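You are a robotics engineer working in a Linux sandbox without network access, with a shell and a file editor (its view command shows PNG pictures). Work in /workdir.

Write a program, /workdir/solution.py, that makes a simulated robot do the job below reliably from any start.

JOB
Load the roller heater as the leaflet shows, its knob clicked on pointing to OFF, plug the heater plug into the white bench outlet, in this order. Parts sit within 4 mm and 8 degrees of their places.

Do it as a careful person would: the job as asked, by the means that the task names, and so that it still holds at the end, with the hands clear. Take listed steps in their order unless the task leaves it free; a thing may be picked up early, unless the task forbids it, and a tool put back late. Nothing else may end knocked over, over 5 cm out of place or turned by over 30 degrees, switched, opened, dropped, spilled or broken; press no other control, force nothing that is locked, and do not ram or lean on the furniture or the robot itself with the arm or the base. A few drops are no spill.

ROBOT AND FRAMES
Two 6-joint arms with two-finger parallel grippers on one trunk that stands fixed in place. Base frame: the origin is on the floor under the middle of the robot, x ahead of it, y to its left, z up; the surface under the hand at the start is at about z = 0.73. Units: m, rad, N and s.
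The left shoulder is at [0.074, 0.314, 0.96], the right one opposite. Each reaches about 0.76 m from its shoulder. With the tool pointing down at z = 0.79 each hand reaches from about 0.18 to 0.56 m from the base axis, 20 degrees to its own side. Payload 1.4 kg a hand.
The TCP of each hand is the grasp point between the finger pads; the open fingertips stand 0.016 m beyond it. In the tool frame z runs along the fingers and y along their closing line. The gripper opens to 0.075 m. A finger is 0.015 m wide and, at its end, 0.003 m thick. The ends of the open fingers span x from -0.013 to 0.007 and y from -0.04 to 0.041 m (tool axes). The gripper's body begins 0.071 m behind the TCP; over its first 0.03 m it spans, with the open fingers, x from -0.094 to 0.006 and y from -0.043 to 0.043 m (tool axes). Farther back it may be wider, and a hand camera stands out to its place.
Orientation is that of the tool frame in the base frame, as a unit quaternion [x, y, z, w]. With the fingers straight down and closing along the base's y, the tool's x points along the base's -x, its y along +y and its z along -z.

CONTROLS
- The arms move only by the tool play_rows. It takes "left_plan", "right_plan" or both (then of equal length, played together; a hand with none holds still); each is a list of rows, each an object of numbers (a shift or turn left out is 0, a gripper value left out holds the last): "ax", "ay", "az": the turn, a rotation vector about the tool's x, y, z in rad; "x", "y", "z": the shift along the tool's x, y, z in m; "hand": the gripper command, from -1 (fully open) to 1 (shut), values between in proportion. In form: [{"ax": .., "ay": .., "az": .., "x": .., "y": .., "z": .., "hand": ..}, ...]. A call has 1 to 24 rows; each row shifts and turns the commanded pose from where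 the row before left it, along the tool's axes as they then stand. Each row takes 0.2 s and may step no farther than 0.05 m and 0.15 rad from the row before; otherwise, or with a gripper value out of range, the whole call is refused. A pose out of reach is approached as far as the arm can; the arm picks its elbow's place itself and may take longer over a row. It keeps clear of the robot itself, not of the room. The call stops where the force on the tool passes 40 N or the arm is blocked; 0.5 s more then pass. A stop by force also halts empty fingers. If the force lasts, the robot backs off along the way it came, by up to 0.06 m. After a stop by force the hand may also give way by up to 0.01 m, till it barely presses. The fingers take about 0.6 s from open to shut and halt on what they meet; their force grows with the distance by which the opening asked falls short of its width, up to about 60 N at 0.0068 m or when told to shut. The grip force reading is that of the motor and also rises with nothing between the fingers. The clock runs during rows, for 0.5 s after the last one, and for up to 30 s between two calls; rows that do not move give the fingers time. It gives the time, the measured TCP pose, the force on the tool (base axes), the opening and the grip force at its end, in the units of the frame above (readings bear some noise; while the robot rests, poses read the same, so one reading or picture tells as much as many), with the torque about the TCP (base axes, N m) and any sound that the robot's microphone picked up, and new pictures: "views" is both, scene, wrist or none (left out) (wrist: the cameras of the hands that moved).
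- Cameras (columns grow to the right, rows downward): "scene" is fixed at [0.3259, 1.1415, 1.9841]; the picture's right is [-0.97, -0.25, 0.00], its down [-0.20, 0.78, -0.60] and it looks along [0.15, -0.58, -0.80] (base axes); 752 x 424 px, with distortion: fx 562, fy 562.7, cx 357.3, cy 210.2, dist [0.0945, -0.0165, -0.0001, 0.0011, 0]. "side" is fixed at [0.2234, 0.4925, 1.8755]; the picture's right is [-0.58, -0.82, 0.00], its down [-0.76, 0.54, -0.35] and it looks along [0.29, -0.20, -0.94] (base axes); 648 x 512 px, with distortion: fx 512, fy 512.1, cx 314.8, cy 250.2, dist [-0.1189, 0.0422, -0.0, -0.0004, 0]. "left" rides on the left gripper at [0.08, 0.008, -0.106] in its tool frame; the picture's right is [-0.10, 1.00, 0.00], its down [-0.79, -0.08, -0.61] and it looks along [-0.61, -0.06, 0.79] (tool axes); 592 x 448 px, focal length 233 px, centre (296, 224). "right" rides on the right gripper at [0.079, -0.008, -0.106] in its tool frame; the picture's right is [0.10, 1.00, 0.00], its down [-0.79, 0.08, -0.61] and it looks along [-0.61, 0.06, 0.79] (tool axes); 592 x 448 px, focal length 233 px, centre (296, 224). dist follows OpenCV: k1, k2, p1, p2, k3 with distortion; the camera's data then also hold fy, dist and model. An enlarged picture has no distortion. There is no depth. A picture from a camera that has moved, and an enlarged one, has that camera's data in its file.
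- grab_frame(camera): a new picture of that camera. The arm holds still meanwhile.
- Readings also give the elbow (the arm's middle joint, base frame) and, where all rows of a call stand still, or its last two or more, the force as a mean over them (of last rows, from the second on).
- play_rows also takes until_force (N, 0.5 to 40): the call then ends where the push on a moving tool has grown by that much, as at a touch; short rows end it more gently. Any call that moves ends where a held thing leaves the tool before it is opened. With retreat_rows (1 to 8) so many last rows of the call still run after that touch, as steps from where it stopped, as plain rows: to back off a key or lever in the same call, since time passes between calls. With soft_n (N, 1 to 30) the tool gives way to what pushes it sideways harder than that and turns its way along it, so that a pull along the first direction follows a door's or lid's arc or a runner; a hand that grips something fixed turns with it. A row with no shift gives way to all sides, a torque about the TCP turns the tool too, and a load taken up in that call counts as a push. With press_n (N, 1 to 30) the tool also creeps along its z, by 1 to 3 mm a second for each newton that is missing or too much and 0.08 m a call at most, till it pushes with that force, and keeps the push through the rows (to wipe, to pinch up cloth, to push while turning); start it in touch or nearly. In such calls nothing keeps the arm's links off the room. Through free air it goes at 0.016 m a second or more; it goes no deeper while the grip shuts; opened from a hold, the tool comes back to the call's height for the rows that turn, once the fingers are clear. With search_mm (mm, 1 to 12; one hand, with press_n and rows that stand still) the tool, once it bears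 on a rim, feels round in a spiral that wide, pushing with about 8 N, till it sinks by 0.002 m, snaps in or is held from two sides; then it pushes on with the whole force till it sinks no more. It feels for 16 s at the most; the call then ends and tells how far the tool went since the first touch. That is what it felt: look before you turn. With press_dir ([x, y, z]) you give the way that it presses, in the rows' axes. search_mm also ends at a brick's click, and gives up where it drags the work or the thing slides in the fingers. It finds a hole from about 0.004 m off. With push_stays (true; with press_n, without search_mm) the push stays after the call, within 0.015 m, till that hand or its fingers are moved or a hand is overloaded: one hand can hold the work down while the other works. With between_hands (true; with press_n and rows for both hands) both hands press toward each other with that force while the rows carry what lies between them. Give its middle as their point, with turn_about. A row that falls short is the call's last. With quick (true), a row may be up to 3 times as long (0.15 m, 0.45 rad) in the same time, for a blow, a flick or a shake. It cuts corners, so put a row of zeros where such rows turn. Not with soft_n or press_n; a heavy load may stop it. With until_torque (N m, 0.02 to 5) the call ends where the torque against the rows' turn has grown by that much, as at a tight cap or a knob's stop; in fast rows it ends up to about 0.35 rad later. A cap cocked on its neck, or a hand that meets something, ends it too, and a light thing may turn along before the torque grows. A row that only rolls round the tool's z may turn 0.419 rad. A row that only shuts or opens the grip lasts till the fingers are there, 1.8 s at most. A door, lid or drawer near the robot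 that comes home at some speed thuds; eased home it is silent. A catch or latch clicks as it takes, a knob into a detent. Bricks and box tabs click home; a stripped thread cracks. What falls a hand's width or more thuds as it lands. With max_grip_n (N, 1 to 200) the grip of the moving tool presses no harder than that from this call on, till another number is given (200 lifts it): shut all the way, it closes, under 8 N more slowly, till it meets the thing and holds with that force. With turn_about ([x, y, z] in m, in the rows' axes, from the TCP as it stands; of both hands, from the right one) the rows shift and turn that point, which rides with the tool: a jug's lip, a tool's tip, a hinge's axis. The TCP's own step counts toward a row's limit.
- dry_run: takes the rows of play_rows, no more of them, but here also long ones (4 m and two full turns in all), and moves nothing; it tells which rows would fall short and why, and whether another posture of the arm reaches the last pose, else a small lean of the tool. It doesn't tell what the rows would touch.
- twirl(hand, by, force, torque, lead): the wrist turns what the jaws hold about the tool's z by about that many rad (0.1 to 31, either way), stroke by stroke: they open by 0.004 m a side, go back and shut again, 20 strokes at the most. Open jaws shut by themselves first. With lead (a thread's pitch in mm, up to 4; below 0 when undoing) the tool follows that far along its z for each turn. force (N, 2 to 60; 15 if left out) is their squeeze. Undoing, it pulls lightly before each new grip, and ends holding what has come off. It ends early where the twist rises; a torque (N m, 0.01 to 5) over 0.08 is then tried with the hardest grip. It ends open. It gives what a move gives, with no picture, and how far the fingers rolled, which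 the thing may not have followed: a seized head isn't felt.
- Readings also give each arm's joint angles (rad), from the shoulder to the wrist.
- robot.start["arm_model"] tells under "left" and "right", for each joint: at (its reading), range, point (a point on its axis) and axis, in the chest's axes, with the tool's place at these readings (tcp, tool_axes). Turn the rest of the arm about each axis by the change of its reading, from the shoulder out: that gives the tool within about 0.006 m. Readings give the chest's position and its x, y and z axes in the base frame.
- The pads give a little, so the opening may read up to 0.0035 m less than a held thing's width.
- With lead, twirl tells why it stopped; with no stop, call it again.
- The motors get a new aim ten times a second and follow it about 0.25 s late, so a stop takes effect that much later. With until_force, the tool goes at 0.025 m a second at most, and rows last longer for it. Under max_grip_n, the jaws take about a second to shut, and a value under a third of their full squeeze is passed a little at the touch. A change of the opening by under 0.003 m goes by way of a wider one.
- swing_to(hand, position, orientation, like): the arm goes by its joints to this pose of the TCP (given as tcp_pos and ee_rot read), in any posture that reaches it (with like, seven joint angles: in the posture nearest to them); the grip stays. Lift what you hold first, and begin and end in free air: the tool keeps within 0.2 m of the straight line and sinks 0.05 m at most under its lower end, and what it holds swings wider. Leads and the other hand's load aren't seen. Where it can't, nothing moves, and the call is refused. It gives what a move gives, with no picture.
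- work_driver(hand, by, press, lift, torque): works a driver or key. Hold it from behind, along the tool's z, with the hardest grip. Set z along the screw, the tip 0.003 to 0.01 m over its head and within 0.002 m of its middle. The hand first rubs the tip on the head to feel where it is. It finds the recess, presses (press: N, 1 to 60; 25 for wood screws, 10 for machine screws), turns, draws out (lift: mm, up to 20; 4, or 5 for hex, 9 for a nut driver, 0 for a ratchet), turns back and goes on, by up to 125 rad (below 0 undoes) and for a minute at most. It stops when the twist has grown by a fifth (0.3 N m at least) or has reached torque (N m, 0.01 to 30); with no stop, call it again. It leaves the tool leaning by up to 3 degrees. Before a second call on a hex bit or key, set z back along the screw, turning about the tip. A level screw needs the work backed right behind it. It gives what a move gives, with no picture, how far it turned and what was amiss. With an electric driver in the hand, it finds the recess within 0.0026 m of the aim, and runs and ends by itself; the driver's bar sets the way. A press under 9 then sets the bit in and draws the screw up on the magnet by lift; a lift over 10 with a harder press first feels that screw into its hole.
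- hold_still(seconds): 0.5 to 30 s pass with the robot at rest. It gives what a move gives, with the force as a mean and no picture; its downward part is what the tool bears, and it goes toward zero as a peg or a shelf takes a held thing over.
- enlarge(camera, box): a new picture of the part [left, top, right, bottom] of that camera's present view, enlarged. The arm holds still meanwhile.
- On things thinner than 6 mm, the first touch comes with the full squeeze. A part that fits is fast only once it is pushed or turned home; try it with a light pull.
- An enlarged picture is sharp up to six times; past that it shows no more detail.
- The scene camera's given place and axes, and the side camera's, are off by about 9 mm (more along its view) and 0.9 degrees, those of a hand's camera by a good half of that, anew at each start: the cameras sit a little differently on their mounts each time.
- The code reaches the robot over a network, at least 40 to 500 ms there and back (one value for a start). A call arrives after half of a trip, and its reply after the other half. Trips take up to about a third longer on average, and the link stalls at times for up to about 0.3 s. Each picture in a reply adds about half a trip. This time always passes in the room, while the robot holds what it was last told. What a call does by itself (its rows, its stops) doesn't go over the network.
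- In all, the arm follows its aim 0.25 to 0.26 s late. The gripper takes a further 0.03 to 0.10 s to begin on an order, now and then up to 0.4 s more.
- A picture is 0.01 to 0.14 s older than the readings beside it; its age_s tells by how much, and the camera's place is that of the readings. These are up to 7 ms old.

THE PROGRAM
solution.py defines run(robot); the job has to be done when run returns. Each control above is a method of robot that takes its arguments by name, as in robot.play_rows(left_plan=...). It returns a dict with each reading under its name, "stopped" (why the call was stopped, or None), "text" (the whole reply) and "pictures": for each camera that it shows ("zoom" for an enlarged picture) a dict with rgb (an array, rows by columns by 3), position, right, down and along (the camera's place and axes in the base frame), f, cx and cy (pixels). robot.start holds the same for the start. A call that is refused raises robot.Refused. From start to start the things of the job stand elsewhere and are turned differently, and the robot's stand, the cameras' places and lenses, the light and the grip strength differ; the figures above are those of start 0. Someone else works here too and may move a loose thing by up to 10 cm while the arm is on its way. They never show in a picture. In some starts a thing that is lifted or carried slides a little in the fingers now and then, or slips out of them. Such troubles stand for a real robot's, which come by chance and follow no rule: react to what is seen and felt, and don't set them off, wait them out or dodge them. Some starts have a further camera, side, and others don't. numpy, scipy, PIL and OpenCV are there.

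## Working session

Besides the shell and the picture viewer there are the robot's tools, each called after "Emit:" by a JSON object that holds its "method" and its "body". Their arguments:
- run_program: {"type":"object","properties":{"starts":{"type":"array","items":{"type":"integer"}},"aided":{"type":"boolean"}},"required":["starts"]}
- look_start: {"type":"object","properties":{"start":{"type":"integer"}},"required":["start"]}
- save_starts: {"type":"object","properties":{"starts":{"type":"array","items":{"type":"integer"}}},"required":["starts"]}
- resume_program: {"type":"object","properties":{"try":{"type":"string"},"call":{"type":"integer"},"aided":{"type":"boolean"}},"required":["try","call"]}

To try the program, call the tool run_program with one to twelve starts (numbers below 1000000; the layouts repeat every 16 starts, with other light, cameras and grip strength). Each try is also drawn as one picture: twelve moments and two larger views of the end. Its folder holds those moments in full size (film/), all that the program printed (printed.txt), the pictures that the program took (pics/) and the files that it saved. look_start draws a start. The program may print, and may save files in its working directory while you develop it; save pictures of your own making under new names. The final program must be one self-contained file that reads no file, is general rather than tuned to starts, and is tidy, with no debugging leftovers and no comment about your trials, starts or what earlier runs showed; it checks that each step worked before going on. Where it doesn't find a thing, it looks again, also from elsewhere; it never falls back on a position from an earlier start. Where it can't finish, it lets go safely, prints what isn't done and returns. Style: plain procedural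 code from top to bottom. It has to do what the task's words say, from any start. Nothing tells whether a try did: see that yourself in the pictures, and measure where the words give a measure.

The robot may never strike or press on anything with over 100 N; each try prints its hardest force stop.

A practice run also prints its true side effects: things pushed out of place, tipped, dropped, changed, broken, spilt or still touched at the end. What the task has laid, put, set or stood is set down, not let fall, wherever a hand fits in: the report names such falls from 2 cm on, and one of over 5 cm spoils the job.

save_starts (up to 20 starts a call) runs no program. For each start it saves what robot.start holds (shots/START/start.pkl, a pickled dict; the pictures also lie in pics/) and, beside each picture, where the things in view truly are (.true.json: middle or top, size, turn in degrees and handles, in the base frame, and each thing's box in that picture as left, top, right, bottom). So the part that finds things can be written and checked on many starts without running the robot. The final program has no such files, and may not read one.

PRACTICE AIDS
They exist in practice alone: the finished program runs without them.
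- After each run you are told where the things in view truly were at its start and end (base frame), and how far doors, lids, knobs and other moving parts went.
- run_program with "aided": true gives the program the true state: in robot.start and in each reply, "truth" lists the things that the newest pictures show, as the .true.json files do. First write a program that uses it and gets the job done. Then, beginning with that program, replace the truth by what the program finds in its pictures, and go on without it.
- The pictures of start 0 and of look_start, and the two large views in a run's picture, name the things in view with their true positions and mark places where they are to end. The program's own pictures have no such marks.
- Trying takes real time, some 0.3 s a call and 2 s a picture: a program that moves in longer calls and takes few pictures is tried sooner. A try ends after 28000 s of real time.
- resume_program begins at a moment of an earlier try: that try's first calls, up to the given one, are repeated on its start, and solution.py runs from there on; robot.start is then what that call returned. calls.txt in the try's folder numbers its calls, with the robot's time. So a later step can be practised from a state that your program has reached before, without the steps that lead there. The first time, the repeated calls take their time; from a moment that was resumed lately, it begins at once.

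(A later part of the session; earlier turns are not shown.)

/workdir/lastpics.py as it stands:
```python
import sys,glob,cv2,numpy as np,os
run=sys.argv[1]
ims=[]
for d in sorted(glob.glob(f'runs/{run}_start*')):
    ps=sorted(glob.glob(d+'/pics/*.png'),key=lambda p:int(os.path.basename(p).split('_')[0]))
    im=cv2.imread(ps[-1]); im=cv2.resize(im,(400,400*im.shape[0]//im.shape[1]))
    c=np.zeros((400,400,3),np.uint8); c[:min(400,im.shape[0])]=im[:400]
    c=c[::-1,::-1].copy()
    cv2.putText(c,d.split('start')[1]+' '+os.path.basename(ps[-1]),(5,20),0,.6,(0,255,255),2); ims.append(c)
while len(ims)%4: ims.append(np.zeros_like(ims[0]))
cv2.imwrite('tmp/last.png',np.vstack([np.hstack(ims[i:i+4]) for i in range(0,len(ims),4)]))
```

Emit:
{"method": "run_program", "body": {"starts": [656,657,658,659,660,661,662,663,664,665,666,667]}}

```text
start 656: the program ran to its end; ended at 855 s after 489 calls; force stops 0; side effects: none; picture: runs/049_start656/film.png
truly, at the start (base frame, m): large heated roller middle [0.477, 0.337, 0.761], turned -142.0 degrees; large heated roller middle [0.433, 0.075, 0.761], turned -24.0 degrees; large heated roller middle [0.508, 0.097, 0.761], turned -69.0 degrees; large heated roller middle [0.436, -0.225, 0.761], turned 172.0 degrees; medium heated roller middle [0.479, -0.094, 0.761], turned 158.0 degrees; medium heated roller middle [0.441, 0.292, 0.761], turned 103.0 degrees; medium heated roller middle [0.376, 0.279, 0.761], turned 64.0 degrees; medium heated roller middle [0.454, 0.406, 0.761], turned -67.0 degrees; small heated roller middle [0.417, 0.215, 0.761], turned -25.0 degrees; small heated roller middle [0.397, -0.074, 0.761], turned -104.0 degrees; small heated roller middle [0.34, 0.004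, 0.761], turned -75.0 degrees; small heated roller middle [0.335, -0.125, 0.761], turned 124.0 degrees; small heated roller middle [0.365, 0.099, 0.761], turned 174.0 degrees; roller pin pot middle [0.486, 0.692, 0.752], turned 125.0 degrees; clear roller cover middle [0.648, 0.608, 0.779], turned -100.0 degrees; heat knob middle [0.381, 0.443, 0.739], turned 22.0 degrees
truly, at the end (base frame, m): large heated roller middle [0.628, 0.228, 0.803], turned -165.0 degrees; large heated roller middle [0.639, 0.282, 0.803], turned -17.0 degrees; large heated roller middle [0.648, 0.336, 0.803], turned -52.0 degrees; large heated roller middle [0.659, 0.39, 0.803], turned -149.0 degrees; medium heated roller middle [0.606, 0.4, 0.803], turned -160.0 degrees; medium heated roller middle [0.586, 0.292, 0.803], turned 94.0 degrees; medium heated roller middle [0.575, 0.238, 0.803], turned 63.0 degrees; medium heated roller middle [0.596, 0.345, 0.803], turned -89.0 degrees; small heated roller middle [0.529, 0.243, 0.803], turned -19.0 degrees; small heated roller middle [0.552, 0.37, 0.803], turned -67.0 degrees; small heated roller middle [0.544, 0.327, 0.803], turned -38.0 degrees; small heated roller middle [0.56, 0.411, 0.803], turned 173.0 degrees; small heated roller middle [0.536, 0.285, 0.803], turned -156.0 degrees; roller pin pot middle [0.613, 0.16, 0.774], turned 91.0 degrees; clear roller cover middle [0.595, 0.317, 0.815], turned -100.0 degrees; heat knob middle [0.524, 0.177, 0.775], turned -101.0 degrees
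The heater is loaded and plugged in.

start 657: the program ran to its end; ended at 939 s after 520 calls; force stops 0; side effects: none; picture: runs/049_start657/film.png
truly, at the start (base frame, m): large heated roller middle [0.33, 0.051, 0.761], turned 64.0 degrees; large heated roller middle [0.377, -0.134, 0.761], turned 84.0 degrees; large heated roller middle [0.713, 0.347, 0.761], turned -117.0 degrees; large heated roller middle [0.297, -0.083, 0.761], turned -55.0 degrees; medium heated roller middle [0.513, -0.08, 0.761], turned -48.0 degrees; medium heated roller middle [0.737, 0.131, 0.761], turned 143.0 degrees; medium heated roller middle [0.447, 0.154, 0.761], turned -94.0 degrees; medium heated roller middle [0.389, 0.265, 0.761], turned -14.0 degrees; small heated roller middle [0.367, 0.118, 0.761], turned 38.0 degrees; small heated roller middle [0.517, 0.13, 0.761], turned 170.0 degrees; small heated roller middle [0.441, 0.387, 0.761], turned 1.0 degrees; small heated roller middle [0.494, 0.025, 0.761], turned -97.0 degrees; small heated roller middle [0.356, 0.313, 0.761], turned 96.0 degrees; roller pin pot middle [0.408, 0.491, 0.752], turned -127.0 degrees; clear roller cover middle [0.621, 0.697, 0.779], turned -93.0 degrees; heat knob middle [0.457, 0.444, 0.739], turned 51.0 degrees
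truly, at the end (base frame, m): large heated roller middle [0.638, 0.353, 0.803], turned 94.0 degrees; large heated roller middle [0.659, 0.461, 0.803], turned 133.0 degrees; large heated roller middle [0.628, 0.298, 0.803], turned -119.0 degrees; large heated roller middle [0.648, 0.407, 0.803], turned -7.0 degrees; medium heated roller middle [0.605, 0.47, 0.803], turned -9.0 degrees; medium heated roller middle [0.596, 0.417, 0.803], turned 141.0 degrees; medium heated roller middle [0.585, 0.362, 0.803], turned -84.0 degrees; medium heated roller middle [0.576, 0.308, 0.803], turned 4.0 degrees; small heated roller middle [0.544, 0.398, 0.803], turned 57.0 degrees; small heated roller middle [0.552, 0.44, 0.803], turned 179.0 degrees; small heated roller middle [0.537, 0.355, 0.803], turned -20.0 degrees; small heated roller middle [0.56, 0.483, 0.803], turned -79.0 degrees; small heated roller middle [0.529, 0.313, 0.803], turned 95.0 degrees; roller pin pot middle [0.612, 0.232, 0.774], turned -138.0 degrees; clear roller cover middle [0.596, 0.388, 0.815], turned -100.0 degrees; heat knob middle [0.524, 0.248, 0.775], turned -102.0 degrees
The heater is loaded and plugged in.

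start 658: the program ran to its end; ended at 973 s after 540 calls; force stops 0; side effects: none; picture: runs/049_start658/film.png
truly, at the start (base frame, m): large heated roller middle [0.442, -0.094, 0.761], turned -117.0 degrees; large heated roller middle [0.344, 0.052, 0.761], turned -35.0 degrees; large heated roller middle [0.403, 0.113, 0.761], turned 99.0 degrees; large heated roller middle [0.461, -0.193, 0.761], turned -52.0 degrees; medium heated roller middle [0.359, -0.028, 0.761], turned 80.0 degrees; medium heated roller middle [0.507, -0.013, 0.761], turned 134.0 degrees; medium heated roller middle [0.632, -0.248, 0.761], turned 97.0 degrees; medium heated roller middle [0.395, 0.379, 0.761], turned -28.0 degrees; small heated roller middle [0.413, -0.28, 0.761], turned -171.0 degrees; small heated roller middle [0.34, -0.106, 0.761], turned 141.0 degrees; small heated roller middle [0.354, -0.178, 0.761], turned 53.0 degrees; small heated roller middle [0.431, 0.199, 0.761], turned 62.0 degrees; small heated roller middle [0.305, -0.133, 0.761], turned -156.0 degrees; roller pin pot middle [0.483, 0.654, 0.752], turned -117.0 degrees; clear roller cover middle [0.632, 0.551, 0.779], turned -104.0 degrees; heat knob middle [0.471, 0.447, 0.739], turned 125.0 degrees
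truly, at the end (base frame, m): large heated roller middle [0.648, 0.265, 0.803], turned -89.0 degrees; large heated roller middle [0.638, 0.212, 0.803], turned -17.0 degrees; large heated roller middle [0.628, 0.157, 0.803], turned 118.0 degrees; large heated roller middle [0.658, 0.319, 0.803], turned -22.0 degrees; medium heated roller middle [0.596, 0.275, 0.803], turned 120.0 degrees; medium heated roller middle [0.586, 0.221, 0.803], turned 153.0 degrees; medium heated roller middle [0.606, 0.329, 0.803], turned 156.0 degrees; medium heated roller middle [0.576, 0.166, 0.803], turned -47.0 degrees; small heated roller middle [0.559, 0.341, 0.803], turned -120.0 degrees; small heated roller middle [0.537, 0.214, 0.803], turned -120.0 degrees; small heated roller middle [0.552, 0.299, 0.803], turned 102.0 degrees; small heated roller middle [0.528, 0.172, 0.803], turned 71.0 degrees; small heated roller middle [0.544, 0.257, 0.803], turned -108.0 degrees; roller pin pot middle [0.613, 0.09, 0.774], turned -147.0 degrees; clear roller cover middle [0.595, 0.246, 0.815], turned -100.0 degrees; heat knob middle [0.524, 0.107, 0.775], turned -100.0 degrees
The heater is loaded and plugged in.

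start 659: the program ran to its end; ended at 851 s after 497 calls; force stops 0; side effects: none; picture: runs/049_start659/film.png
truly, at the start (base frame, m): large heated roller middle [0.35, 0.126, 0.761], turned -117.0 degrees; large heated roller middle [0.405, 0.067, 0.761], turned 56.0 degrees; large heated roller middle [0.37, 0.195, 0.761], turned 131.0 degrees; large heated roller middle [0.287, -0.008, 0.761], turned 176.0 degrees; medium heated roller middle [0.395, -0.063, 0.761], turned 141.0 degrees; medium heated roller middle [0.379, 0.439, 0.761], turned 35.0 degrees; medium heated roller middle [0.324, -0.092, 0.761], turned -119.0 degrees; medium heated roller middle [0.469, 0.021, 0.761], turned -147.0 degrees; small heated roller middle [0.476, -0.219, 0.761], turned 164.0 degrees; small heated roller middle [0.335, 0.039, 0.761], turned 67.0 degrees; small heated roller middle [0.344, 0.261, 0.761], turned 77.0 degrees; small heated roller middle [0.264, 0.054, 0.761], turned -21.0 degrees; small heated roller middle [0.428, -0.007, 0.761], turned -108.0 degrees; roller pin pot middle [0.423, 0.714, 0.752], turned -158.0 degrees; clear roller cover middle [0.576, 0.754, 0.779], turned 135.0 degrees; heat knob middle [0.523, 0.553, 0.739], turned -62.0 degrees
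truly, at the end (base frame, m): large heated roller middle [0.623, 0.425, 0.803], turned 31.0 degrees; large heated roller middle [0.603, 0.317, 0.803], turned 135.0 degrees; large heated roller middle [0.594, 0.263, 0.803], turned 150.0 degrees; large heated roller middle [0.613, 0.371, 0.803], turned -86.0 degrees; medium heated roller middle [0.56, 0.381, 0.803], turned 170.0 degrees; medium heated roller middle [0.541, 0.272, 0.803], turned 13.0 degrees; medium heated roller middle [0.57, 0.435, 0.803], turned -70.0 degrees; medium heated roller middle [0.55, 0.327, 0.803], turned -157.0 degrees; small heated roller middle [0.525, 0.447, 0.803], turned -156.0 degrees; small heated roller middle [0.501, 0.32, 0.803], turned 95.0 degrees; small heated roller middle [0.493, 0.278, 0.803], turned 106.0 degrees; small heated roller middle [0.509, 0.362, 0.803], turned 37.0 degrees; small heated roller middle [0.517, 0.405, 0.803], turned -80.0 degrees; roller pin pot middle [0.577, 0.196, 0.774], turned 161.0 degrees; clear roller cover middle [0.561, 0.352, 0.815], turned 80.0 degrees; heat knob middle [0.488, 0.213, 0.775], turned -100.0 degrees
The heater is loaded and plugged in.

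start 660: the program ran to its end; ended at 938 s after 556 calls; force stops 0; side effects: none; picture: runs/049_start660/film.png
truly, at the start (base frame, m): large heated roller middle [0.375, 0.026, 0.761], turned -83.0 degrees; large heated roller middle [0.445, -0.233, 0.761], turned -51.0 degrees; large heated roller middle [0.312, -0.118, 0.761], turned -77.0 degrees; large heated roller middle [0.462, -0.085, 0.761], turned 112.0 degrees; medium heated roller middle [0.437, 0.097, 0.761], turned 95.0 degrees; medium heated roller middle [0.513, 0.07, 0.761], turned -110.0 degrees; medium heated roller middle [0.764, 0.182, 0.761], turned 42.0 degrees; medium heated roller middle [0.455, 0.228, 0.761], turned 167.0 degrees; small heated roller middle [0.444, 0.339, 0.761], turned -112.0 degrees; small heated roller middle [0.367, 0.136, 0.761], turned -93.0 degrees; small heated roller middle [0.496, -0.033, 0.761], turned 26.0 degrees; small heated roller middle [0.61, -0.225, 0.761], turned 69.0 degrees; small heated roller middle [0.485, -0.173, 0.761], turned 75.0 degrees; roller pin pot middle [0.455, 0.437, 0.752], turned -82.0 degrees; clear roller cover middle [0.647, 0.623, 0.779], turned -100.0 degrees; heat knob middle [0.434, 0.583, 0.739], turned 161.0 degrees
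truly, at the end (base frame, m): large heated roller middle [0.629, 0.228, 0.803], turned -54.0 degrees; large heated roller middle [0.659, 0.39, 0.803], turned -22.0 degrees; large heated roller middle [0.648, 0.336, 0.803], turned -38.0 degrees; large heated roller middle [0.638, 0.282, 0.803], turned 122.0 degrees; medium heated roller middle [0.595, 0.345, 0.803], turned 113.0 degrees; medium heated roller middle [0.605, 0.4, 0.803], turned -91.0 degrees; medium heated roller middle [0.575, 0.237, 0.803], turned 1.0 degrees; medium heated roller middle [0.585, 0.292, 0.803], turned 166.0 degrees; small heated roller middle [0.529, 0.242, 0.803], turned -123.0 degrees; small heated roller middle [0.537, 0.285, 0.803], turned -89.0 degrees; small heated roller middle [0.544, 0.327, 0.803], turned 54.0 degrees; small heated roller middle [0.56, 0.412, 0.803], turned 131.0 degrees; small heated roller middle [0.551, 0.369, 0.803], turned 103.0 degrees; roller pin pot middle [0.612, 0.16, 0.774], turned -94.0 degrees; clear roller cover middle [0.596, 0.318, 0.815], turned -100.0 degrees; heat knob middle [0.524, 0.177, 0.775], turned -101.0 degrees
The heater is loaded and plugged in.

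start 661: the program ran to its end; ended at 968 s after 562 calls; force stops 0; side effects: none; picture: runs/049_start661/film.png
truly, at the start (base frame, m): large heated roller middle [0.381, 0.25, 0.761], turned -34.0 degrees; large heated roller middle [0.412, -0.173, 0.761], turned -62.0 degrees; large heated roller middle [0.719, 0.15, 0.761], turned -103.0 degrees; large heated roller middle [0.362, -0.049, 0.761], turned -24.0 degrees; medium heated roller middle [0.494, 0.031, 0.761], turned -172.0 degrees; medium heated roller middle [0.44, 0.309, 0.761], turned -7.0 degrees; medium heated roller middle [0.289, 0.129, 0.761], turned -162.0 degrees; medium heated roller middle [0.4, 0.028, 0.761], turned -22.0 degrees; small heated roller middle [0.394, 0.352, 0.761], turned 170.0 degrees; small heated roller middle [0.47, -0.259, 0.761], turned 161.0 degrees; small heated roller middle [0.357, 0.19, 0.761], turned 43.0 degrees; small heated roller middle [0.321, -0.172, 0.761], turned -38.0 degrees; small heated roller middle [0.564, -0.257, 0.761], turned -40.0 degrees; roller pin pot middle [0.498, 0.527, 0.752], turned 145.0 degrees; clear roller cover middle [0.607, 0.651, 0.779], turned 132.0 degrees; heat knob middle [0.454, 0.449, 0.739], turned -20.0 degrees
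truly, at the end (base frame, m): large heated roller middle [0.594, 0.192, 0.803], turned -21.0 degrees; large heated roller middle [0.603, 0.247, 0.803], turned -29.0 degrees; large heated roller middle [0.613, 0.301, 0.803], turned -120.0 degrees; large heated roller middle [0.623, 0.355, 0.803], turned -135.0 degrees; medium heated roller middle [0.57, 0.364, 0.803], turned -150.0 degrees; medium heated roller middle [0.541, 0.202, 0.803], turned -14.0 degrees; medium heated roller middle [0.55, 0.256, 0.803], turned -113.0 degrees; medium heated roller middle [0.56, 0.311, 0.803], turned 10.0 degrees; small heated roller middle [0.494, 0.207, 0.803], turned 153.0 degrees; small heated roller middle [0.517, 0.334, 0.803], turned -156.0 degrees; small heated roller middle [0.501, 0.25, 0.803], turned 56.0 degrees; small heated roller middle [0.509, 0.292, 0.803], turned 4.0 degrees; small heated roller middle [0.525, 0.376, 0.803], turned 26.0 degrees; roller pin pot middle [0.577, 0.125, 0.774], turned 127.0 degrees; clear roller cover middle [0.559, 0.283, 0.815], turned 80.0 degrees; heat knob middle [0.488, 0.142, 0.775], turned -100.0 degrees
The large roller slipped out of the left hand.
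The heater is loaded and plugged in.

start 662: the program ran to its end; ended at 882 s after 523 calls; force stops 0; side effects: none; picture: runs/049_start662/film.png
truly, at the start (base frame, m): large heated roller middle [0.401, -0.078, 0.761], turned -87.0 degrees; large heated roller middle [0.379, -0.211, 0.761], turned -6.0 degrees; large heated roller middle [0.436, 0.313, 0.761], turned 99.0 degrees; large heated roller middle [0.427, -0.288, 0.761], turned -38.0 degrees; medium heated roller middle [0.522, -0.032, 0.761], turned -27.0 degrees; medium heated roller middle [0.396, 0.187, 0.761], turned 124.0 degrees; medium heated roller middle [0.46, -0.137, 0.761], turned 66.0 degrees; medium heated roller middle [0.322, -0.138, 0.761], turned -36.0 degrees; small heated roller middle [0.523, -0.114, 0.761], turned -20.0 degrees; small heated roller middle [0.695, 0.02, 0.761], turned -124.0 degrees; small heated roller middle [0.484, -0.208, 0.761], turned 125.0 degrees; small heated roller middle [0.445, 0.039, 0.761], turned -169.0 degrees; small heated roller middle [0.573, -0.285, 0.761], turned 35.0 degrees; roller pin pot middle [0.512, 0.431, 0.752], turned 147.0 degrees; clear roller cover middle [0.646, 0.557, 0.779], turned -98.0 degrees; heat knob middle [0.461, 0.384, 0.739], turned -126.0 degrees
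truly, at the end (base frame, m): large heated roller middle [0.638, 0.211, 0.803], turned -58.0 degrees; large heated roller middle [0.648, 0.265, 0.803], turned 41.0 degrees; large heated roller middle [0.628, 0.157, 0.803], turned 88.0 degrees; large heated roller middle [0.659, 0.32, 0.803], turned 2.0 degrees; medium heated roller middle [0.586, 0.221, 0.803], turned 3.0 degrees; medium heated roller middle [0.576, 0.167, 0.803], turned 134.0 degrees; medium heated roller middle [0.595, 0.275, 0.803], turned 105.0 degrees; medium heated roller middle [0.605, 0.329, 0.803], turned 13.0 degrees; small heated roller middle [0.537, 0.214, 0.803], turned -1.0 degrees; small heated roller middle [0.552, 0.299, 0.803], turned -135.0 degrees; small heated roller middle [0.544, 0.257, 0.803], turned 156.0 degrees; small heated roller middle [0.529, 0.172, 0.803], turned -150.0 degrees; small heated roller middle [0.56, 0.341, 0.803], turned 98.0 degrees; roller pin pot middle [0.613, 0.091, 0.774], turned 137.0 degrees; clear roller cover middle [0.595, 0.246, 0.815], turned -100.0 degrees; heat knob middle [0.524, 0.107, 0.775], turned -101.0 degrees
The heater is loaded and plugged in.

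start 663: the program ran to its end; ended at 838 s after 498 calls; force stops 0; side effects: none; picture: runs/049_start663/film.png
truly, at the start (base frame, m): large heated roller middle [0.378, 0.239, 0.761], turned 96.0 degrees; large heated roller middle [0.397, 0.166, 0.761], turned 124.0 degrees; large heated roller middle [0.518, 0.016, 0.761], turned 27.0 degrees; large heated roller middle [0.502, -0.215, 0.761], turned 153.0 degrees; medium heated roller middle [0.378, 0.073, 0.761], turned -1.0 degrees; medium heated roller middle [0.432, 0.043, 0.761], turned -63.0 degrees; medium heated roller middle [0.419, -0.099, 0.761], turned 129.0 degrees; medium heated roller middle [0.441, 0.42, 0.761], turned -33.0 degrees; small heated roller middle [0.423, -0.186, 0.761], turned 52.0 degrees; small heated roller middle [0.484, -0.087, 0.761], turned 170.0 degrees; small heated roller middle [0.465, -0.008, 0.761], turned -65.0 degrees; small heated roller middle [0.424, -0.033, 0.761], turned 118.0 degrees; small heated roller middle [0.384, -0.262, 0.761], turned -89.0 degrees; roller pin pot middle [0.574, 0.446, 0.752], turned -94.0 degrees; clear roller cover middle [0.651, 0.64, 0.779], turned -83.0 degrees; heat knob middle [0.484, 0.378, 0.739], turned -112.0 degrees
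truly, at the end (base frame, m): large heated roller middle [0.628, 0.157, 0.803], turned 95.0 degrees; large heated roller middle [0.638, 0.211, 0.803], turned 124.0 degrees; large heated roller middle [0.648, 0.265, 0.803], turned 6.0 degrees; large heated roller middle [0.659, 0.319, 0.803], turned 161.0 degrees; medium heated roller middle [0.586, 0.221, 0.803], turned 17.0 degrees; medium heated roller middle [0.595, 0.275, 0.803], turned -34.0 degrees; medium heated roller middle [0.605, 0.329, 0.803], turned 171.0 degrees; medium heated roller middle [0.575, 0.166, 0.803], turned -65.0 degrees; small heated roller middle [0.552, 0.299, 0.803], turned 89.0 degrees; small heated roller middle [0.544, 0.256, 0.803], turned -159.0 degrees; small heated roller middle [0.529, 0.172, 0.803], turned -78.0 degrees; small heated roller middle [0.537, 0.214, 0.803], turned 145.0 degrees; small heated roller middle [0.56, 0.341, 0.803], turned -43.0 degrees; roller pin pot middle [0.613, 0.09, 0.774], turned -95.0 degrees; clear roller cover middle [0.595, 0.247, 0.815], turned -100.0 degrees; heat knob middle [0.524, 0.107, 0.775], turned -99.0 degrees
The heater is loaded and plugged in.

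start 664: the program ran to its end; ended at 1023 s after 588 calls; force stops 0; side effects: none; picture: runs/049_start664/film.png
truly, at the start (base frame, m): large heated roller middle [0.459, 0.346, 0.761], turned 177.0 degrees; large heated roller middle [0.402, 0.06, 0.761], turned 6.0 degrees; large heated roller middle [0.687, 0.092, 0.761], turned 43.0 degrees; large heated roller middle [0.511, 0.048, 0.761], turned -140.0 degrees; medium heated roller middle [0.685, -0.169, 0.761], turned 67.0 degrees; medium heated roller middle [0.39, -0.086, 0.761], turned 54.0 degrees; medium heated roller middle [0.361, -0.156, 0.761], turned -59.0 degrees; medium heated roller middle [0.505, 0.417, 0.761], turned -25.0 degrees; small heated roller middle [0.481, -0.036, 0.761], turned -66.0 degrees; small heated roller middle [0.423, 0.127, 0.761], turned -8.0 degrees; small heated roller middle [0.389, 0.258, 0.761], turned 16.0 degrees; small heated roller middle [0.44, -0.198, 0.761], turned -159.0 degrees; small heated roller middle [0.436, 0.229, 0.761], turned -37.0 degrees; roller pin pot middle [0.457, 0.454, 0.752], turned 116.0 degrees; clear roller cover middle [0.568, 0.66, 0.779], turned -92.0 degrees; heat knob middle [0.385, 0.362, 0.739], turned 123.0 degrees
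truly, at the end (base frame, m): large heated roller middle [0.628, 0.228, 0.803], turned 157.0 degrees; large heated roller middle [0.638, 0.282, 0.803], turned 15.0 degrees; large heated roller middle [0.658, 0.39, 0.803], turned 18.0 degrees; large heated roller middle [0.648, 0.336, 0.803], turned -140.0 degrees; medium heated roller middle [0.605, 0.4, 0.803], turned 136.0 degrees; medium heated roller middle [0.586, 0.291, 0.803], turned 94.0 degrees; medium heated roller middle [0.596, 0.346, 0.803], turned -10.0 degrees; medium heated roller middle [0.576, 0.237, 0.803], turned -26.0 degrees; small heated roller middle [0.552, 0.369, 0.803], turned -36.0 degrees; small heated roller middle [0.544, 0.327, 0.803], turned 11.0 degrees; small heated roller middle [0.529, 0.242, 0.803], turned 15.0 degrees; small heated roller middle [0.56, 0.412, 0.803], turned -118.0 degrees; small heated roller middle [0.537, 0.285, 0.803], turned -38.0 degrees; roller pin pot middle [0.613, 0.161, 0.774], turned 106.0 degrees; clear roller cover middle [0.594, 0.317, 0.815], turned -100.0 degrees; heat knob middle [0.524, 0.177, 0.775], turned -102.0 degrees
The heater is loaded and plugged in.

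start 665: the program ran to its end; ended at 1132 s after 621 calls; force stops 0; side effects: none; picture: runs/049_start665/film.png
truly, at the start (base frame, m): large heated roller middle [0.385, -0.202, 0.761], turned -176.0 degrees; large heated roller middle [0.407, 0.258, 0.761], turned 107.0 degrees; large heated roller middle [0.39, 0.137, 0.761], turned 101.0 degrees; large heated roller middle [0.552, -0.24, 0.761], turned 48.0 degrees; medium heated roller middle [0.488, -0.107, 0.761], turned -125.0 degrees; medium heated roller middle [0.458, 0.091, 0.761], turned -80.0 degrees; medium heated roller middle [0.367, 0.201, 0.761], turned -149.0 degrees; medium heated roller middle [0.301, 0.158, 0.761], turned -40.0 degrees; small heated roller middle [0.311, 0.003, 0.761], turned -125.0 degrees; small heated roller middle [0.32, -0.118, 0.761], turned 42.0 degrees; small heated roller middle [0.337, 0.065, 0.761], turned -20.0 degrees; small heated roller middle [0.433, 0.034, 0.761], turned 56.0 degrees; small heated roller middle [0.429, -0.149, 0.761], turned -97.0 degrees; roller pin pot middle [0.375, 0.378, 0.752], turned 123.0 degrees; clear roller cover middle [0.597, 0.629, 0.779], turned 48.0 degrees; heat knob middle [0.426, 0.464, 0.739], turned 140.0 degrees
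truly, at the end (base frame, m): large heated roller middle [0.613, 0.301, 0.803], turned -80.0 degrees; large heated roller middle [0.593, 0.192, 0.803], turned 86.0 degrees; large heated roller middle [0.603, 0.247, 0.803], turned 111.0 degrees; large heated roller middle [0.623, 0.355, 0.803], turned 144.0 degrees; medium heated roller middle [0.57, 0.365, 0.803], turned -95.0 degrees; medium heated roller middle [0.56, 0.31, 0.803], turned -13.0 degrees; medium heated roller middle [0.54, 0.202, 0.803], turned -140.0 degrees; medium heated roller middle [0.55, 0.256, 0.803], turned 13.0 degrees; small heated roller middle [0.509, 0.292, 0.803], turned -84.0 degrees; small heated roller middle [0.517, 0.334, 0.803], turned 93.0 degrees; small heated roller middle [0.493, 0.207, 0.803], turned 10.0 degrees; small heated roller middle [0.501, 0.249, 0.803], turned 88.0 degrees; small heated roller middle [0.524, 0.377, 0.803], turned -54.0 degrees; roller pin pot middle [0.576, 0.126, 0.774], turned 153.0 degrees; clear roller cover middle [0.559, 0.282, 0.815], turned -100.0 degrees; heat knob middle [0.488, 0.142, 0.775], turned -101.0 degrees
The heater is loaded and plugged in.

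start 666: the program ran to its end; ended at 994 s after 571 calls; force stops 0; side effects: none; picture: runs/049_start666/film.png
truly, at the start (base frame, m): large heated roller middle [0.361, -0.018, 0.761], turned -80.0 degrees; large heated roller middle [0.679, -0.143, 0.761], turned -29.0 degrees; large heated roller middle [0.513, 0.138, 0.761], turned -86.0 degrees; large heated roller middle [0.29, -0.078, 0.761], turned 144.0 degrees; medium heated roller middle [0.365, -0.157, 0.761], turned 72.0 degrees; medium heated roller middle [0.739, 0.278, 0.761], turned 134.0 degrees; medium heated roller middle [0.404, 0.309, 0.761], turned 17.0 degrees; medium heated roller middle [0.413, 0.233, 0.761], turned -7.0 degrees; small heated roller middle [0.461, 0.075, 0.761], turned 6.0 degrees; small heated roller middle [0.292, 0.066, 0.761], turned -112.0 degrees; small heated roller middle [0.488, -0.088, 0.761], turned -100.0 degrees; small heated roller middle [0.456, -0.017, 0.761], turned -102.0 degrees; small heated roller middle [0.466, 0.172, 0.761], turned -158.0 degrees; roller pin pot middle [0.391, 0.478, 0.752], turned -118.0 degrees; clear roller cover middle [0.585, 0.77, 0.779], turned -98.0 degrees; heat knob middle [0.416, 0.409, 0.739], turned -53.0 degrees
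truly, at the end (base frame, m): large heated roller middle [0.639, 0.352, 0.803], turned -40.0 degrees; large heated roller middle [0.659, 0.46, 0.803], turned 32.0 degrees; large heated roller middle [0.629, 0.299, 0.803], turned -66.0 degrees; large heated roller middle [0.648, 0.407, 0.803], turned -165.0 degrees; medium heated roller middle [0.605, 0.471, 0.803], turned 133.0 degrees; medium heated roller middle [0.596, 0.417, 0.803], turned 76.0 degrees; medium heated roller middle [0.576, 0.308, 0.803], turned 7.0 degrees; medium heated roller middle [0.586, 0.363, 0.803], turned -8.0 degrees; small heated roller middle [0.537, 0.355, 0.803], turned 26.0 degrees; small heated roller middle [0.544, 0.398, 0.803], turned -72.0 degrees; small heated roller middle [0.56, 0.482, 0.803], turned -70.0 degrees; small heated roller middle [0.552, 0.44, 0.803], turned -72.0 degrees; small heated roller middle [0.528, 0.313, 0.803], turned -139.0 degrees; roller pin pot middle [0.611, 0.232, 0.774], turned -127.0 degrees; clear roller cover middle [0.595, 0.388, 0.815], turned 79.0 degrees; heat knob middle [0.524, 0.248, 0.775], turned -100.0 degrees
The heater is loaded and plugged in.

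start 667: the program ran to its end; ended at 944 s after 523 calls; force stops 0; side effects: none; picture: runs/049_start667/film.png
truly, at the start (base frame, m): large heated roller middle [0.585, -0.285, 0.761], turned 70.0 degrees; large heated roller middle [0.501, -0.248, 0.761], turned -162.0 degrees; large heated roller middle [0.455, -0.016, 0.761], turned 27.0 degrees; large heated roller middle [0.395, -0.05, 0.761], turned 134.0 degrees; medium heated roller middle [0.403, 0.028, 0.761], turned -86.0 degrees; medium heated roller middle [0.534, 0.002, 0.761], turned 134.0 degrees; medium heated roller middle [0.445, -0.097, 0.761], turned 117.0 degrees; medium heated roller middle [0.479, 0.349, 0.761], turned -47.0 degrees; small heated roller middle [0.405, 0.318, 0.761], turned 3.0 degrees; small heated roller middle [0.427, 0.12, 0.761], turned -100.0 degrees; small heated roller middle [0.36, 0.107, 0.761], turned 112.0 degrees; small heated roller middle [0.337, -0.078, 0.761], turned -58.0 degrees; small heated roller middle [0.377, -0.169, 0.761], turned 17.0 degrees; roller pin pot middle [0.424, 0.47, 0.752], turned 93.0 degrees; clear roller cover middle [0.625, 0.566, 0.779], turned -131.0 degrees; heat knob middle [0.394, 0.193, 0.739], turned -31.0 degrees
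truly, at the end (base frame, m): large heated roller middle [0.658, 0.32, 0.803], turned 88.0 degrees; large heated roller middle [0.648, 0.265, 0.803], turned -133.0 degrees; large heated roller middle [0.628, 0.157, 0.803], turned 76.0 degrees; large heated roller middle [0.638, 0.212, 0.803], turned 172.0 degrees; medium heated roller middle [0.586, 0.221, 0.803], turned -66.0 degrees; medium heated roller middle [0.595, 0.275, 0.803], turned 153.0 degrees; medium heated roller middle [0.605, 0.329, 0.803], turned 157.0 degrees; medium heated roller middle [0.575, 0.166, 0.803], turned -68.0 degrees; small heated roller middle [0.529, 0.172, 0.803], turned -9.0 degrees; small heated roller middle [0.537, 0.214, 0.803], turned -91.0 degrees; small heated roller middle [0.543, 0.257, 0.803], turned 121.0 degrees; small heated roller middle [0.552, 0.299, 0.803], turned -9.0 degrees; small heated roller middle [0.56, 0.341, 0.803], turned 63.0 degrees; roller pin pot middle [0.612, 0.09, 0.774], turned 82.0 degrees; clear roller cover middle [0.594, 0.247, 0.815], turned -100.0 degrees; heat knob middle [0.524, 0.107, 0.775], turned -100.0 degrees
The heater is loaded and plugged in.
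```

```bash
cd /workdir && cp solution.py old/final_v3.py && rm -rf old/src_c10 && cp -r src old/src_c10 && python lastpics.py 049 && ls runs/049_start661 && grep -n -i "left the tool\|thud\|slip\|leaves" runs/049_start661/calls.txt | head; sed -n 1,5p runs/049_start661/calls.txt
```

```text
calls.txt
film
film.png
pics
printed.txt
solution.py
1 3.8 s play_rows
2 7.6 s play_rows
3 8.7 s hold_still
4 8.8 s enlarge
5 13.2 s play_rows
```

View /workdir/tmp/last.png

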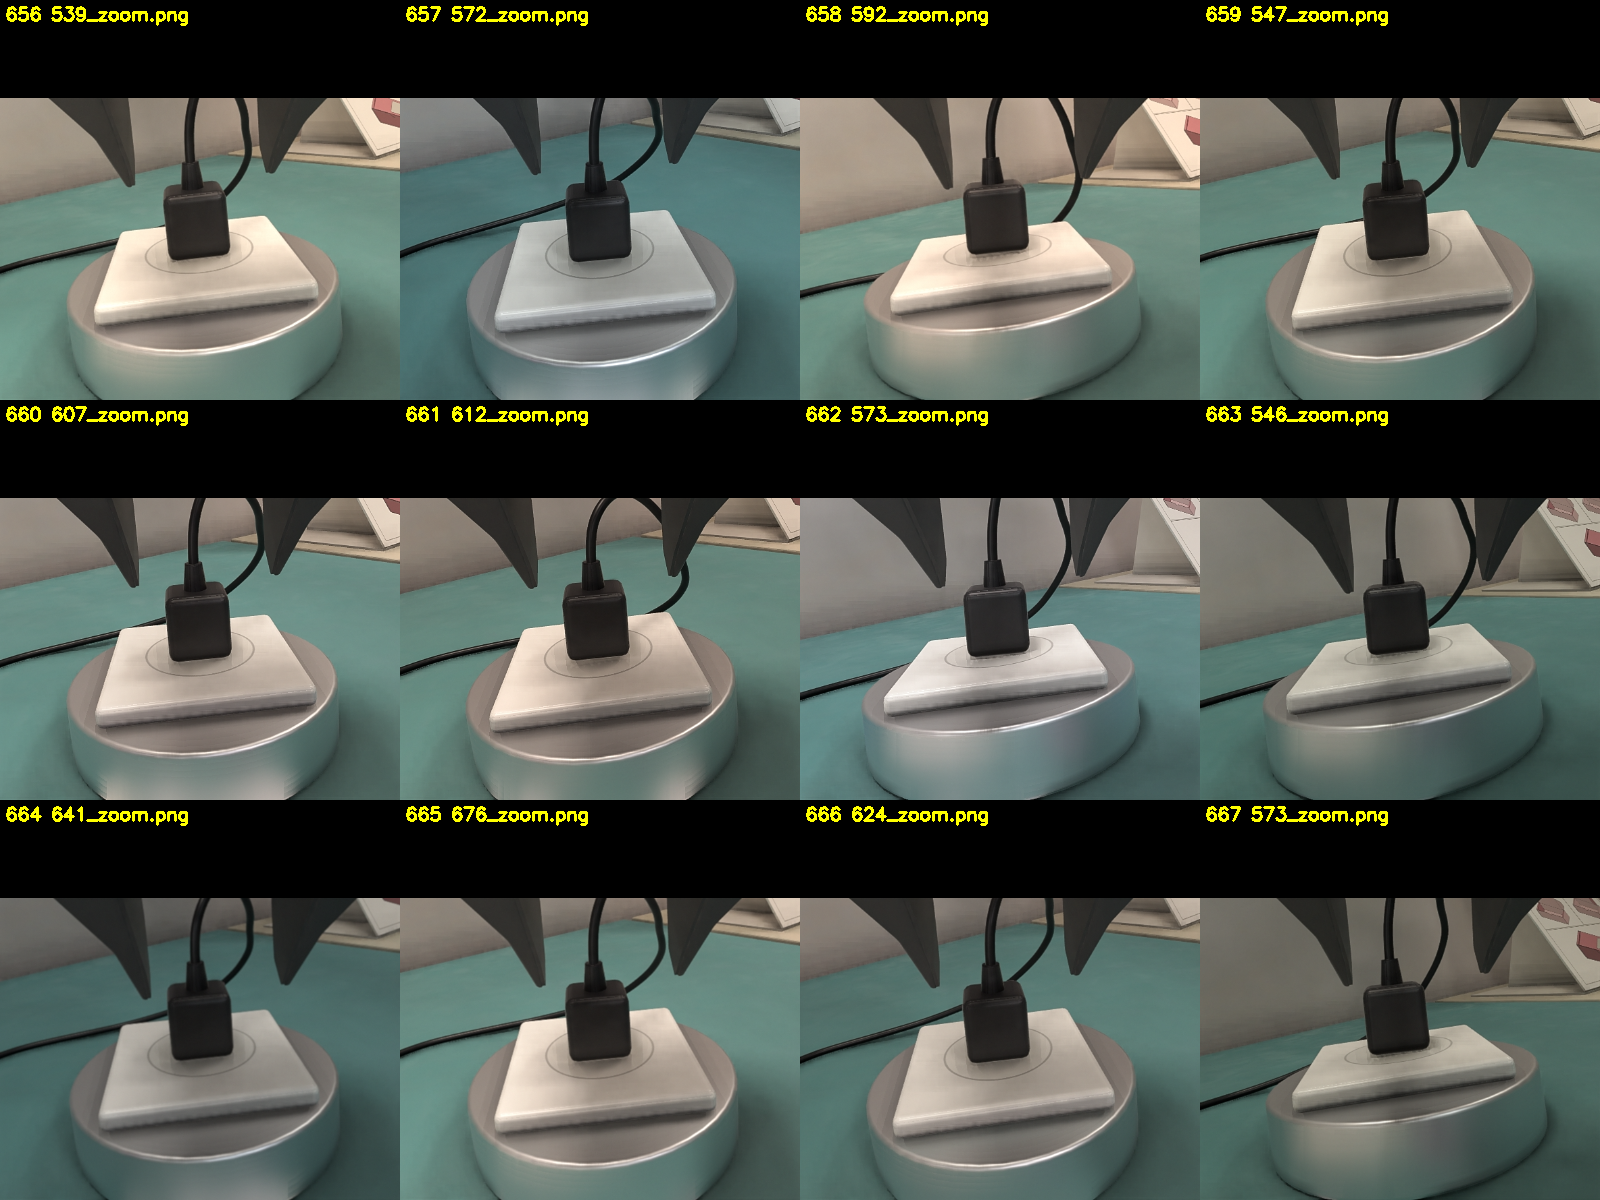

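View /workdir/runs/049_start661/film.png

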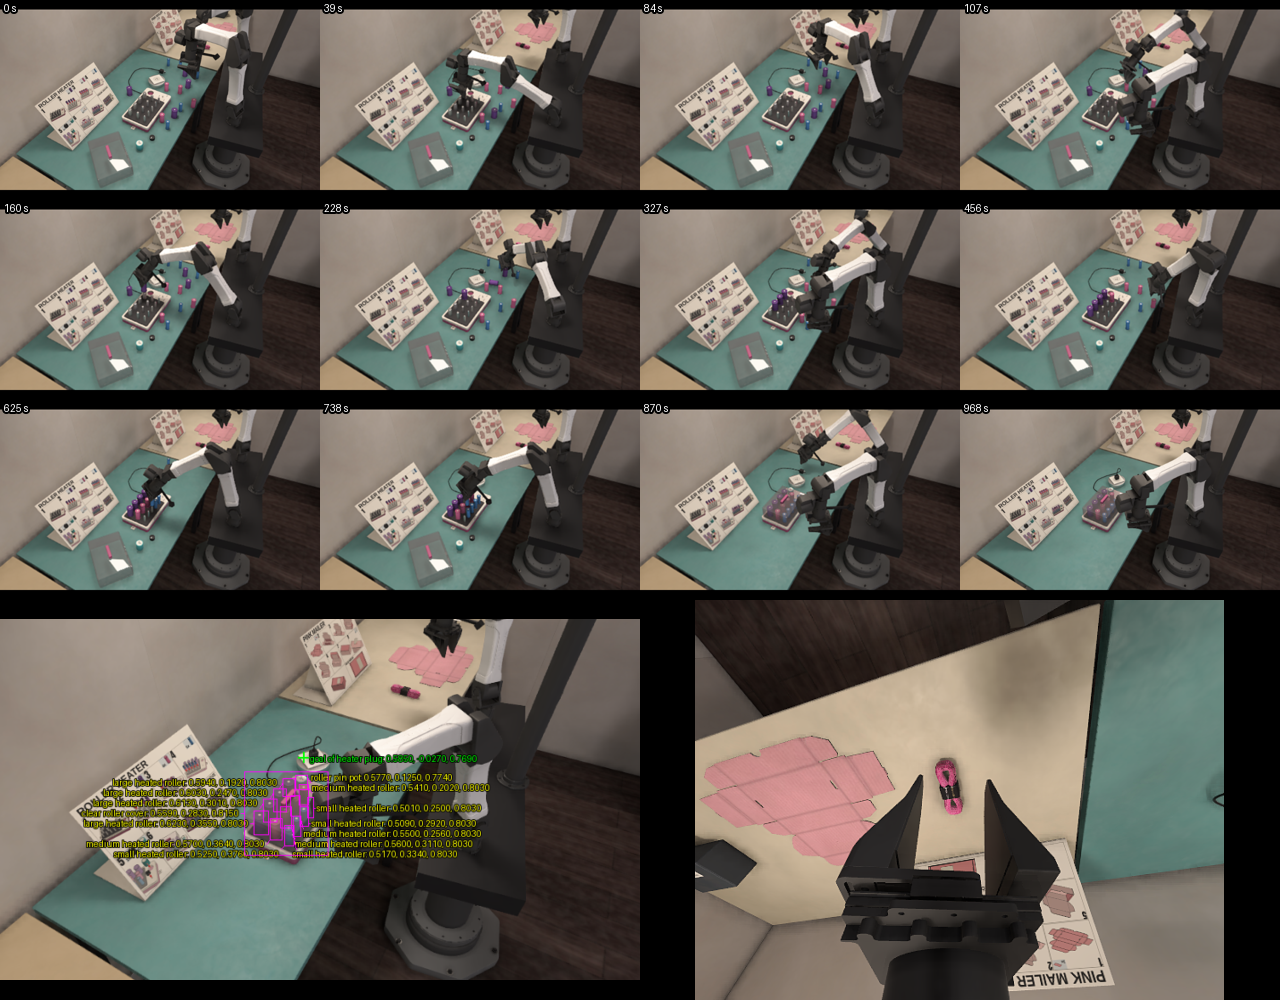

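```bash
cd /workdir && ls -t ex | head -12 && cat ex/tumble.py && cat ex/drop3.py && cat t87.py && cat harness.py
```

```text
drop3.py
drop2.py
tumble.py
s1.py
drop.py
g2.py
g1.py
f1.py
k4.py
k3.py
k2.py
k1.py
def tumble(robot, thing, k, rng):
    """practice only: lay a thing on its side (2) or head (3)"""
    kind=thing["kind"]
    best=(-np.inf,None,None)
    for hand in ARMS:
        table=takings(hand,thing,thing["pose"],all_grasps(kind,pose_at(turn=(1.5,0,0))))
        if not len(table["rating"]): continue
        spots=free_spots(thing,hand,resting_poses(kind)[k])
        for i in rng.permutation(len(spots))[:16]:
            s=best_of(hand,thing,table,spots[i])["rating"]+rng.uniform(0,2)
            if s>best[0]: best=(s,hand,spots[i])
    note("text: TUMBLE",kind,k,best[0],best[1])
    ag=globals()["all_grasps"];globals()["all_grasps"]=lambda k,p:ag(k,pose_at(turn=(1.5,0,0)))
    got=best[1] and take(robot,best[1],thing,best[2]);globals()["all_grasps"]=ag
    if got:
        ok=set_down(robot,best[1],best[2])
        if not ok: put_away(robot,best[1])
        note("text: TUMBLED",kind,ok,thing["pose"][:3,3],thing["pose"][:3,2])
        return ok
def experiment(robot):
    rng=np.random.default_rng(int(abs(robot.start["pictures"]["left"]["rgb"].astype(float).sum())))
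    lp=globals()["load_part"];count={}
    def lp2(robot,kind,x,y):
        count[kind]=count.get(kind,0)+1
        if kind in ROUND and count[kind]==COUNTS[kind] and things_of(kind,"loose"):
            thing=things_of(kind,"loose")[0]
            if tumble(robot,thing,2,rng) and rng.random()<0.5: tumble(robot,thing,3,rng)
            forget(thing)
        return lp(robot,kind,x,y)
    globals()["load_part"]=lp2
    run_job(robot)
def experiment(robot):
    """practice only: open the fingers over the heater now and then"""
    rng=np.random.default_rng(int(abs(robot.start["pictures"]["left"]["rgb"].astype(float).sum())))
    real=robot._r;state={"armed":False}
    class Dropper:
        start=real.start;Refused=real.Refused
        def __getattr__(s,name): return getattr(real,name)
        def play_rows(s,**k):
            key="left_plan" if "left_plan" in k else "right_plan";hand=key[:-5];rows=k[key];load=ARMS[hand]["load"]
            if state["armed"] and load is not None and len(rows)>=8:
                poses=[ARMS[hand]["command"]]
                for r in rows[:0:-1]: poses.insert(0,poses[0]@inverse(pose_at([r[a] for a in "xyz"],[r["a"+a] for a in "xyz"])))
                over=[i for i,p in enumerate(poses) if i>3 and (~off_heater(carried(true_pose(hand,p)@load["offset"],points_of(load["kind"])))).mean()>0.3]
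                if over:
                    state["armed"]=False;n=min(int(rng.choice(over)),len(rows)-1)
                    real.play_rows(**{key:(rows[:n]+[dict(rows[n],hand=-1.0)]+rows[n+1:n+2]+[{}])[:24]});_LOG["n"]+=1
                    r=dict(real.play_rows(**{key:[{}]}));r["stopped"]=f"DROP row {n} ({hand} hand): the held thing left the tool"
                    note("text: DROP",load["kind"],n,len(rows))
                    return r
            return real.play_rows(**k)
    robot._r=Dropper()
    lp=globals()["load_part"]
    def lp2(robot,kind,x,y):
        state["armed"]=rng.random()<(0.2 if kind in ROWS else 0.9)
        if not lp(robot,kind,x,y):
            note("text: FAILED",kind)
            for t in things_of(kind,"loose"):
                if not upright(t["pose"]) or not off_heater(middle_of(t)[None])[0]: t["state"]="placed"
            WORLD["lost"]=None
        return True
    se=globals()["search"];lm=globals()["look_for_missing"]
    def se2(robot):
        se(robot)
        for kind in missing(): note("text: GONE",kind);COUNTS[kind]=len(things_of(kind))
    globals().update(load_part=lp2,plug_in=lambda r:True,search=se2,look_for_missing=lambda r,l:lm(r,l[:11]),print=lambda *a,**k:__import__("builtins").print(*a,**k) if k else None)
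    run_job(robot)
exec(open('devlib.py').read())
import re,os
def cases(run):
    for d in sorted(glob.glob(f'runs/{run}')):
        for l in open(d+'/log.txt'):
            m=re.search(r'#(\d+) c\d+ lost \w+ (\w+)',l)
            if m and m[2] in sys.argv[2].split(','):
                fs=[f for f in sorted(glob.glob(d+'/d*_search.pkl')) if int(m[1])<=int(os.path.basename(f)[1:5])<int(m[1])+30][:3]
                if len(fs)==3: yield d,m[2],fs
ims=[]
for d,kind,fs in cases(sys.argv[1]):
    views=[load(f)['view'] for f in fs]
    if kind not in missing(): continue
    TH=6 if kind=='cover' else 2;t=time.time();pose,share=perched(views,kind,WORLD['lost'])
    print(d,kind,round(share,2),None if pose is None else ((inverse(WORLD['heater'])@pose)[:3,3],pose[:3,2]),round(time.time()-t,1))
    c=carried(pose,inside_of(kind).mean(0)*(.5 if kind=='cover' else 1)) if pose is not None else np.r_[WORLD['lost'][:2],.79]
    ims.append(np.hstack([crop((draw(v,cover_edges,pose@pose_at(HANDLE_Z*UP),3) if kind=='cover' else draw(v,model_of(kind),pose,3)) if pose is not None else bgr(v,3),v,c,.17 if kind=='cover' else .07,3) for v in views]))
if len(ims)%2: ims.append(0*ims[0])
cv2.imwrite('tmp/o.png',cv2.resize(np.vstack([np.hstack(ims[i:i+2]) for i in range(0,len(ims),2)]),None,fx=.6,fy=.6,interpolation=cv2.INTER_AREA))
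# ---- development harness
import pickle as _pk, time as _time
np.set_printoptions(precision=2, suppress=True, linewidth=200)
_LOG = {"t": 0.0, "n": 0, "truth": None}
def note(*a):
    with open("log.txt", "a") as f:
        print("%6.1f #%d c%.0f" % (_LOG["t"], _LOG["n"], _time.process_time()), *[round(float(x), 4) if isinstance(x, (float, np.floating)) else x for x in a], file=f)
def _light(x):
    if isinstance(x, dict): return {k: (np.round(v).astype(np.uint8) if k == "image" else _light(v)) for k, v in x.items()}
    if isinstance(x, list): return [_light(v) for v in x]
    return x
def dump(tag, **data):
    data = _light(data); data.update(ARMS=ARMS, WORLD=WORLD, truth=_LOG["truth"], n=_LOG["n"])
    _pk.dump(data, open("d%04d_%s.pkl" % (_LOG["n"], tag), "wb"))
class _Spy:
    def __init__(self, robot): self._r = robot; self.start = robot.start; self.Refused = robot.Refused
    def __getattr__(self, name):
        f = getattr(self._r, name)
        def call(**k):
            r = f(**k); _LOG["n"] += 1; _LOG["t"] = r.get("time_s", _LOG["t"]); _LOG["truth"] = r.get("truth", _LOG["truth"]); _LOG["reply"] = r
            extra = [l for l in r["text"].split("\n") if not l.startswith(("left_", "right_", "time_s", "chest", "left joints", "right joints")) and l.strip() and "stops so far" not in l]
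            if name not in ("grab_frame", "enlarge") and extra: note("  text:", " | ".join(extra)[:330])
            return r
        return call
```

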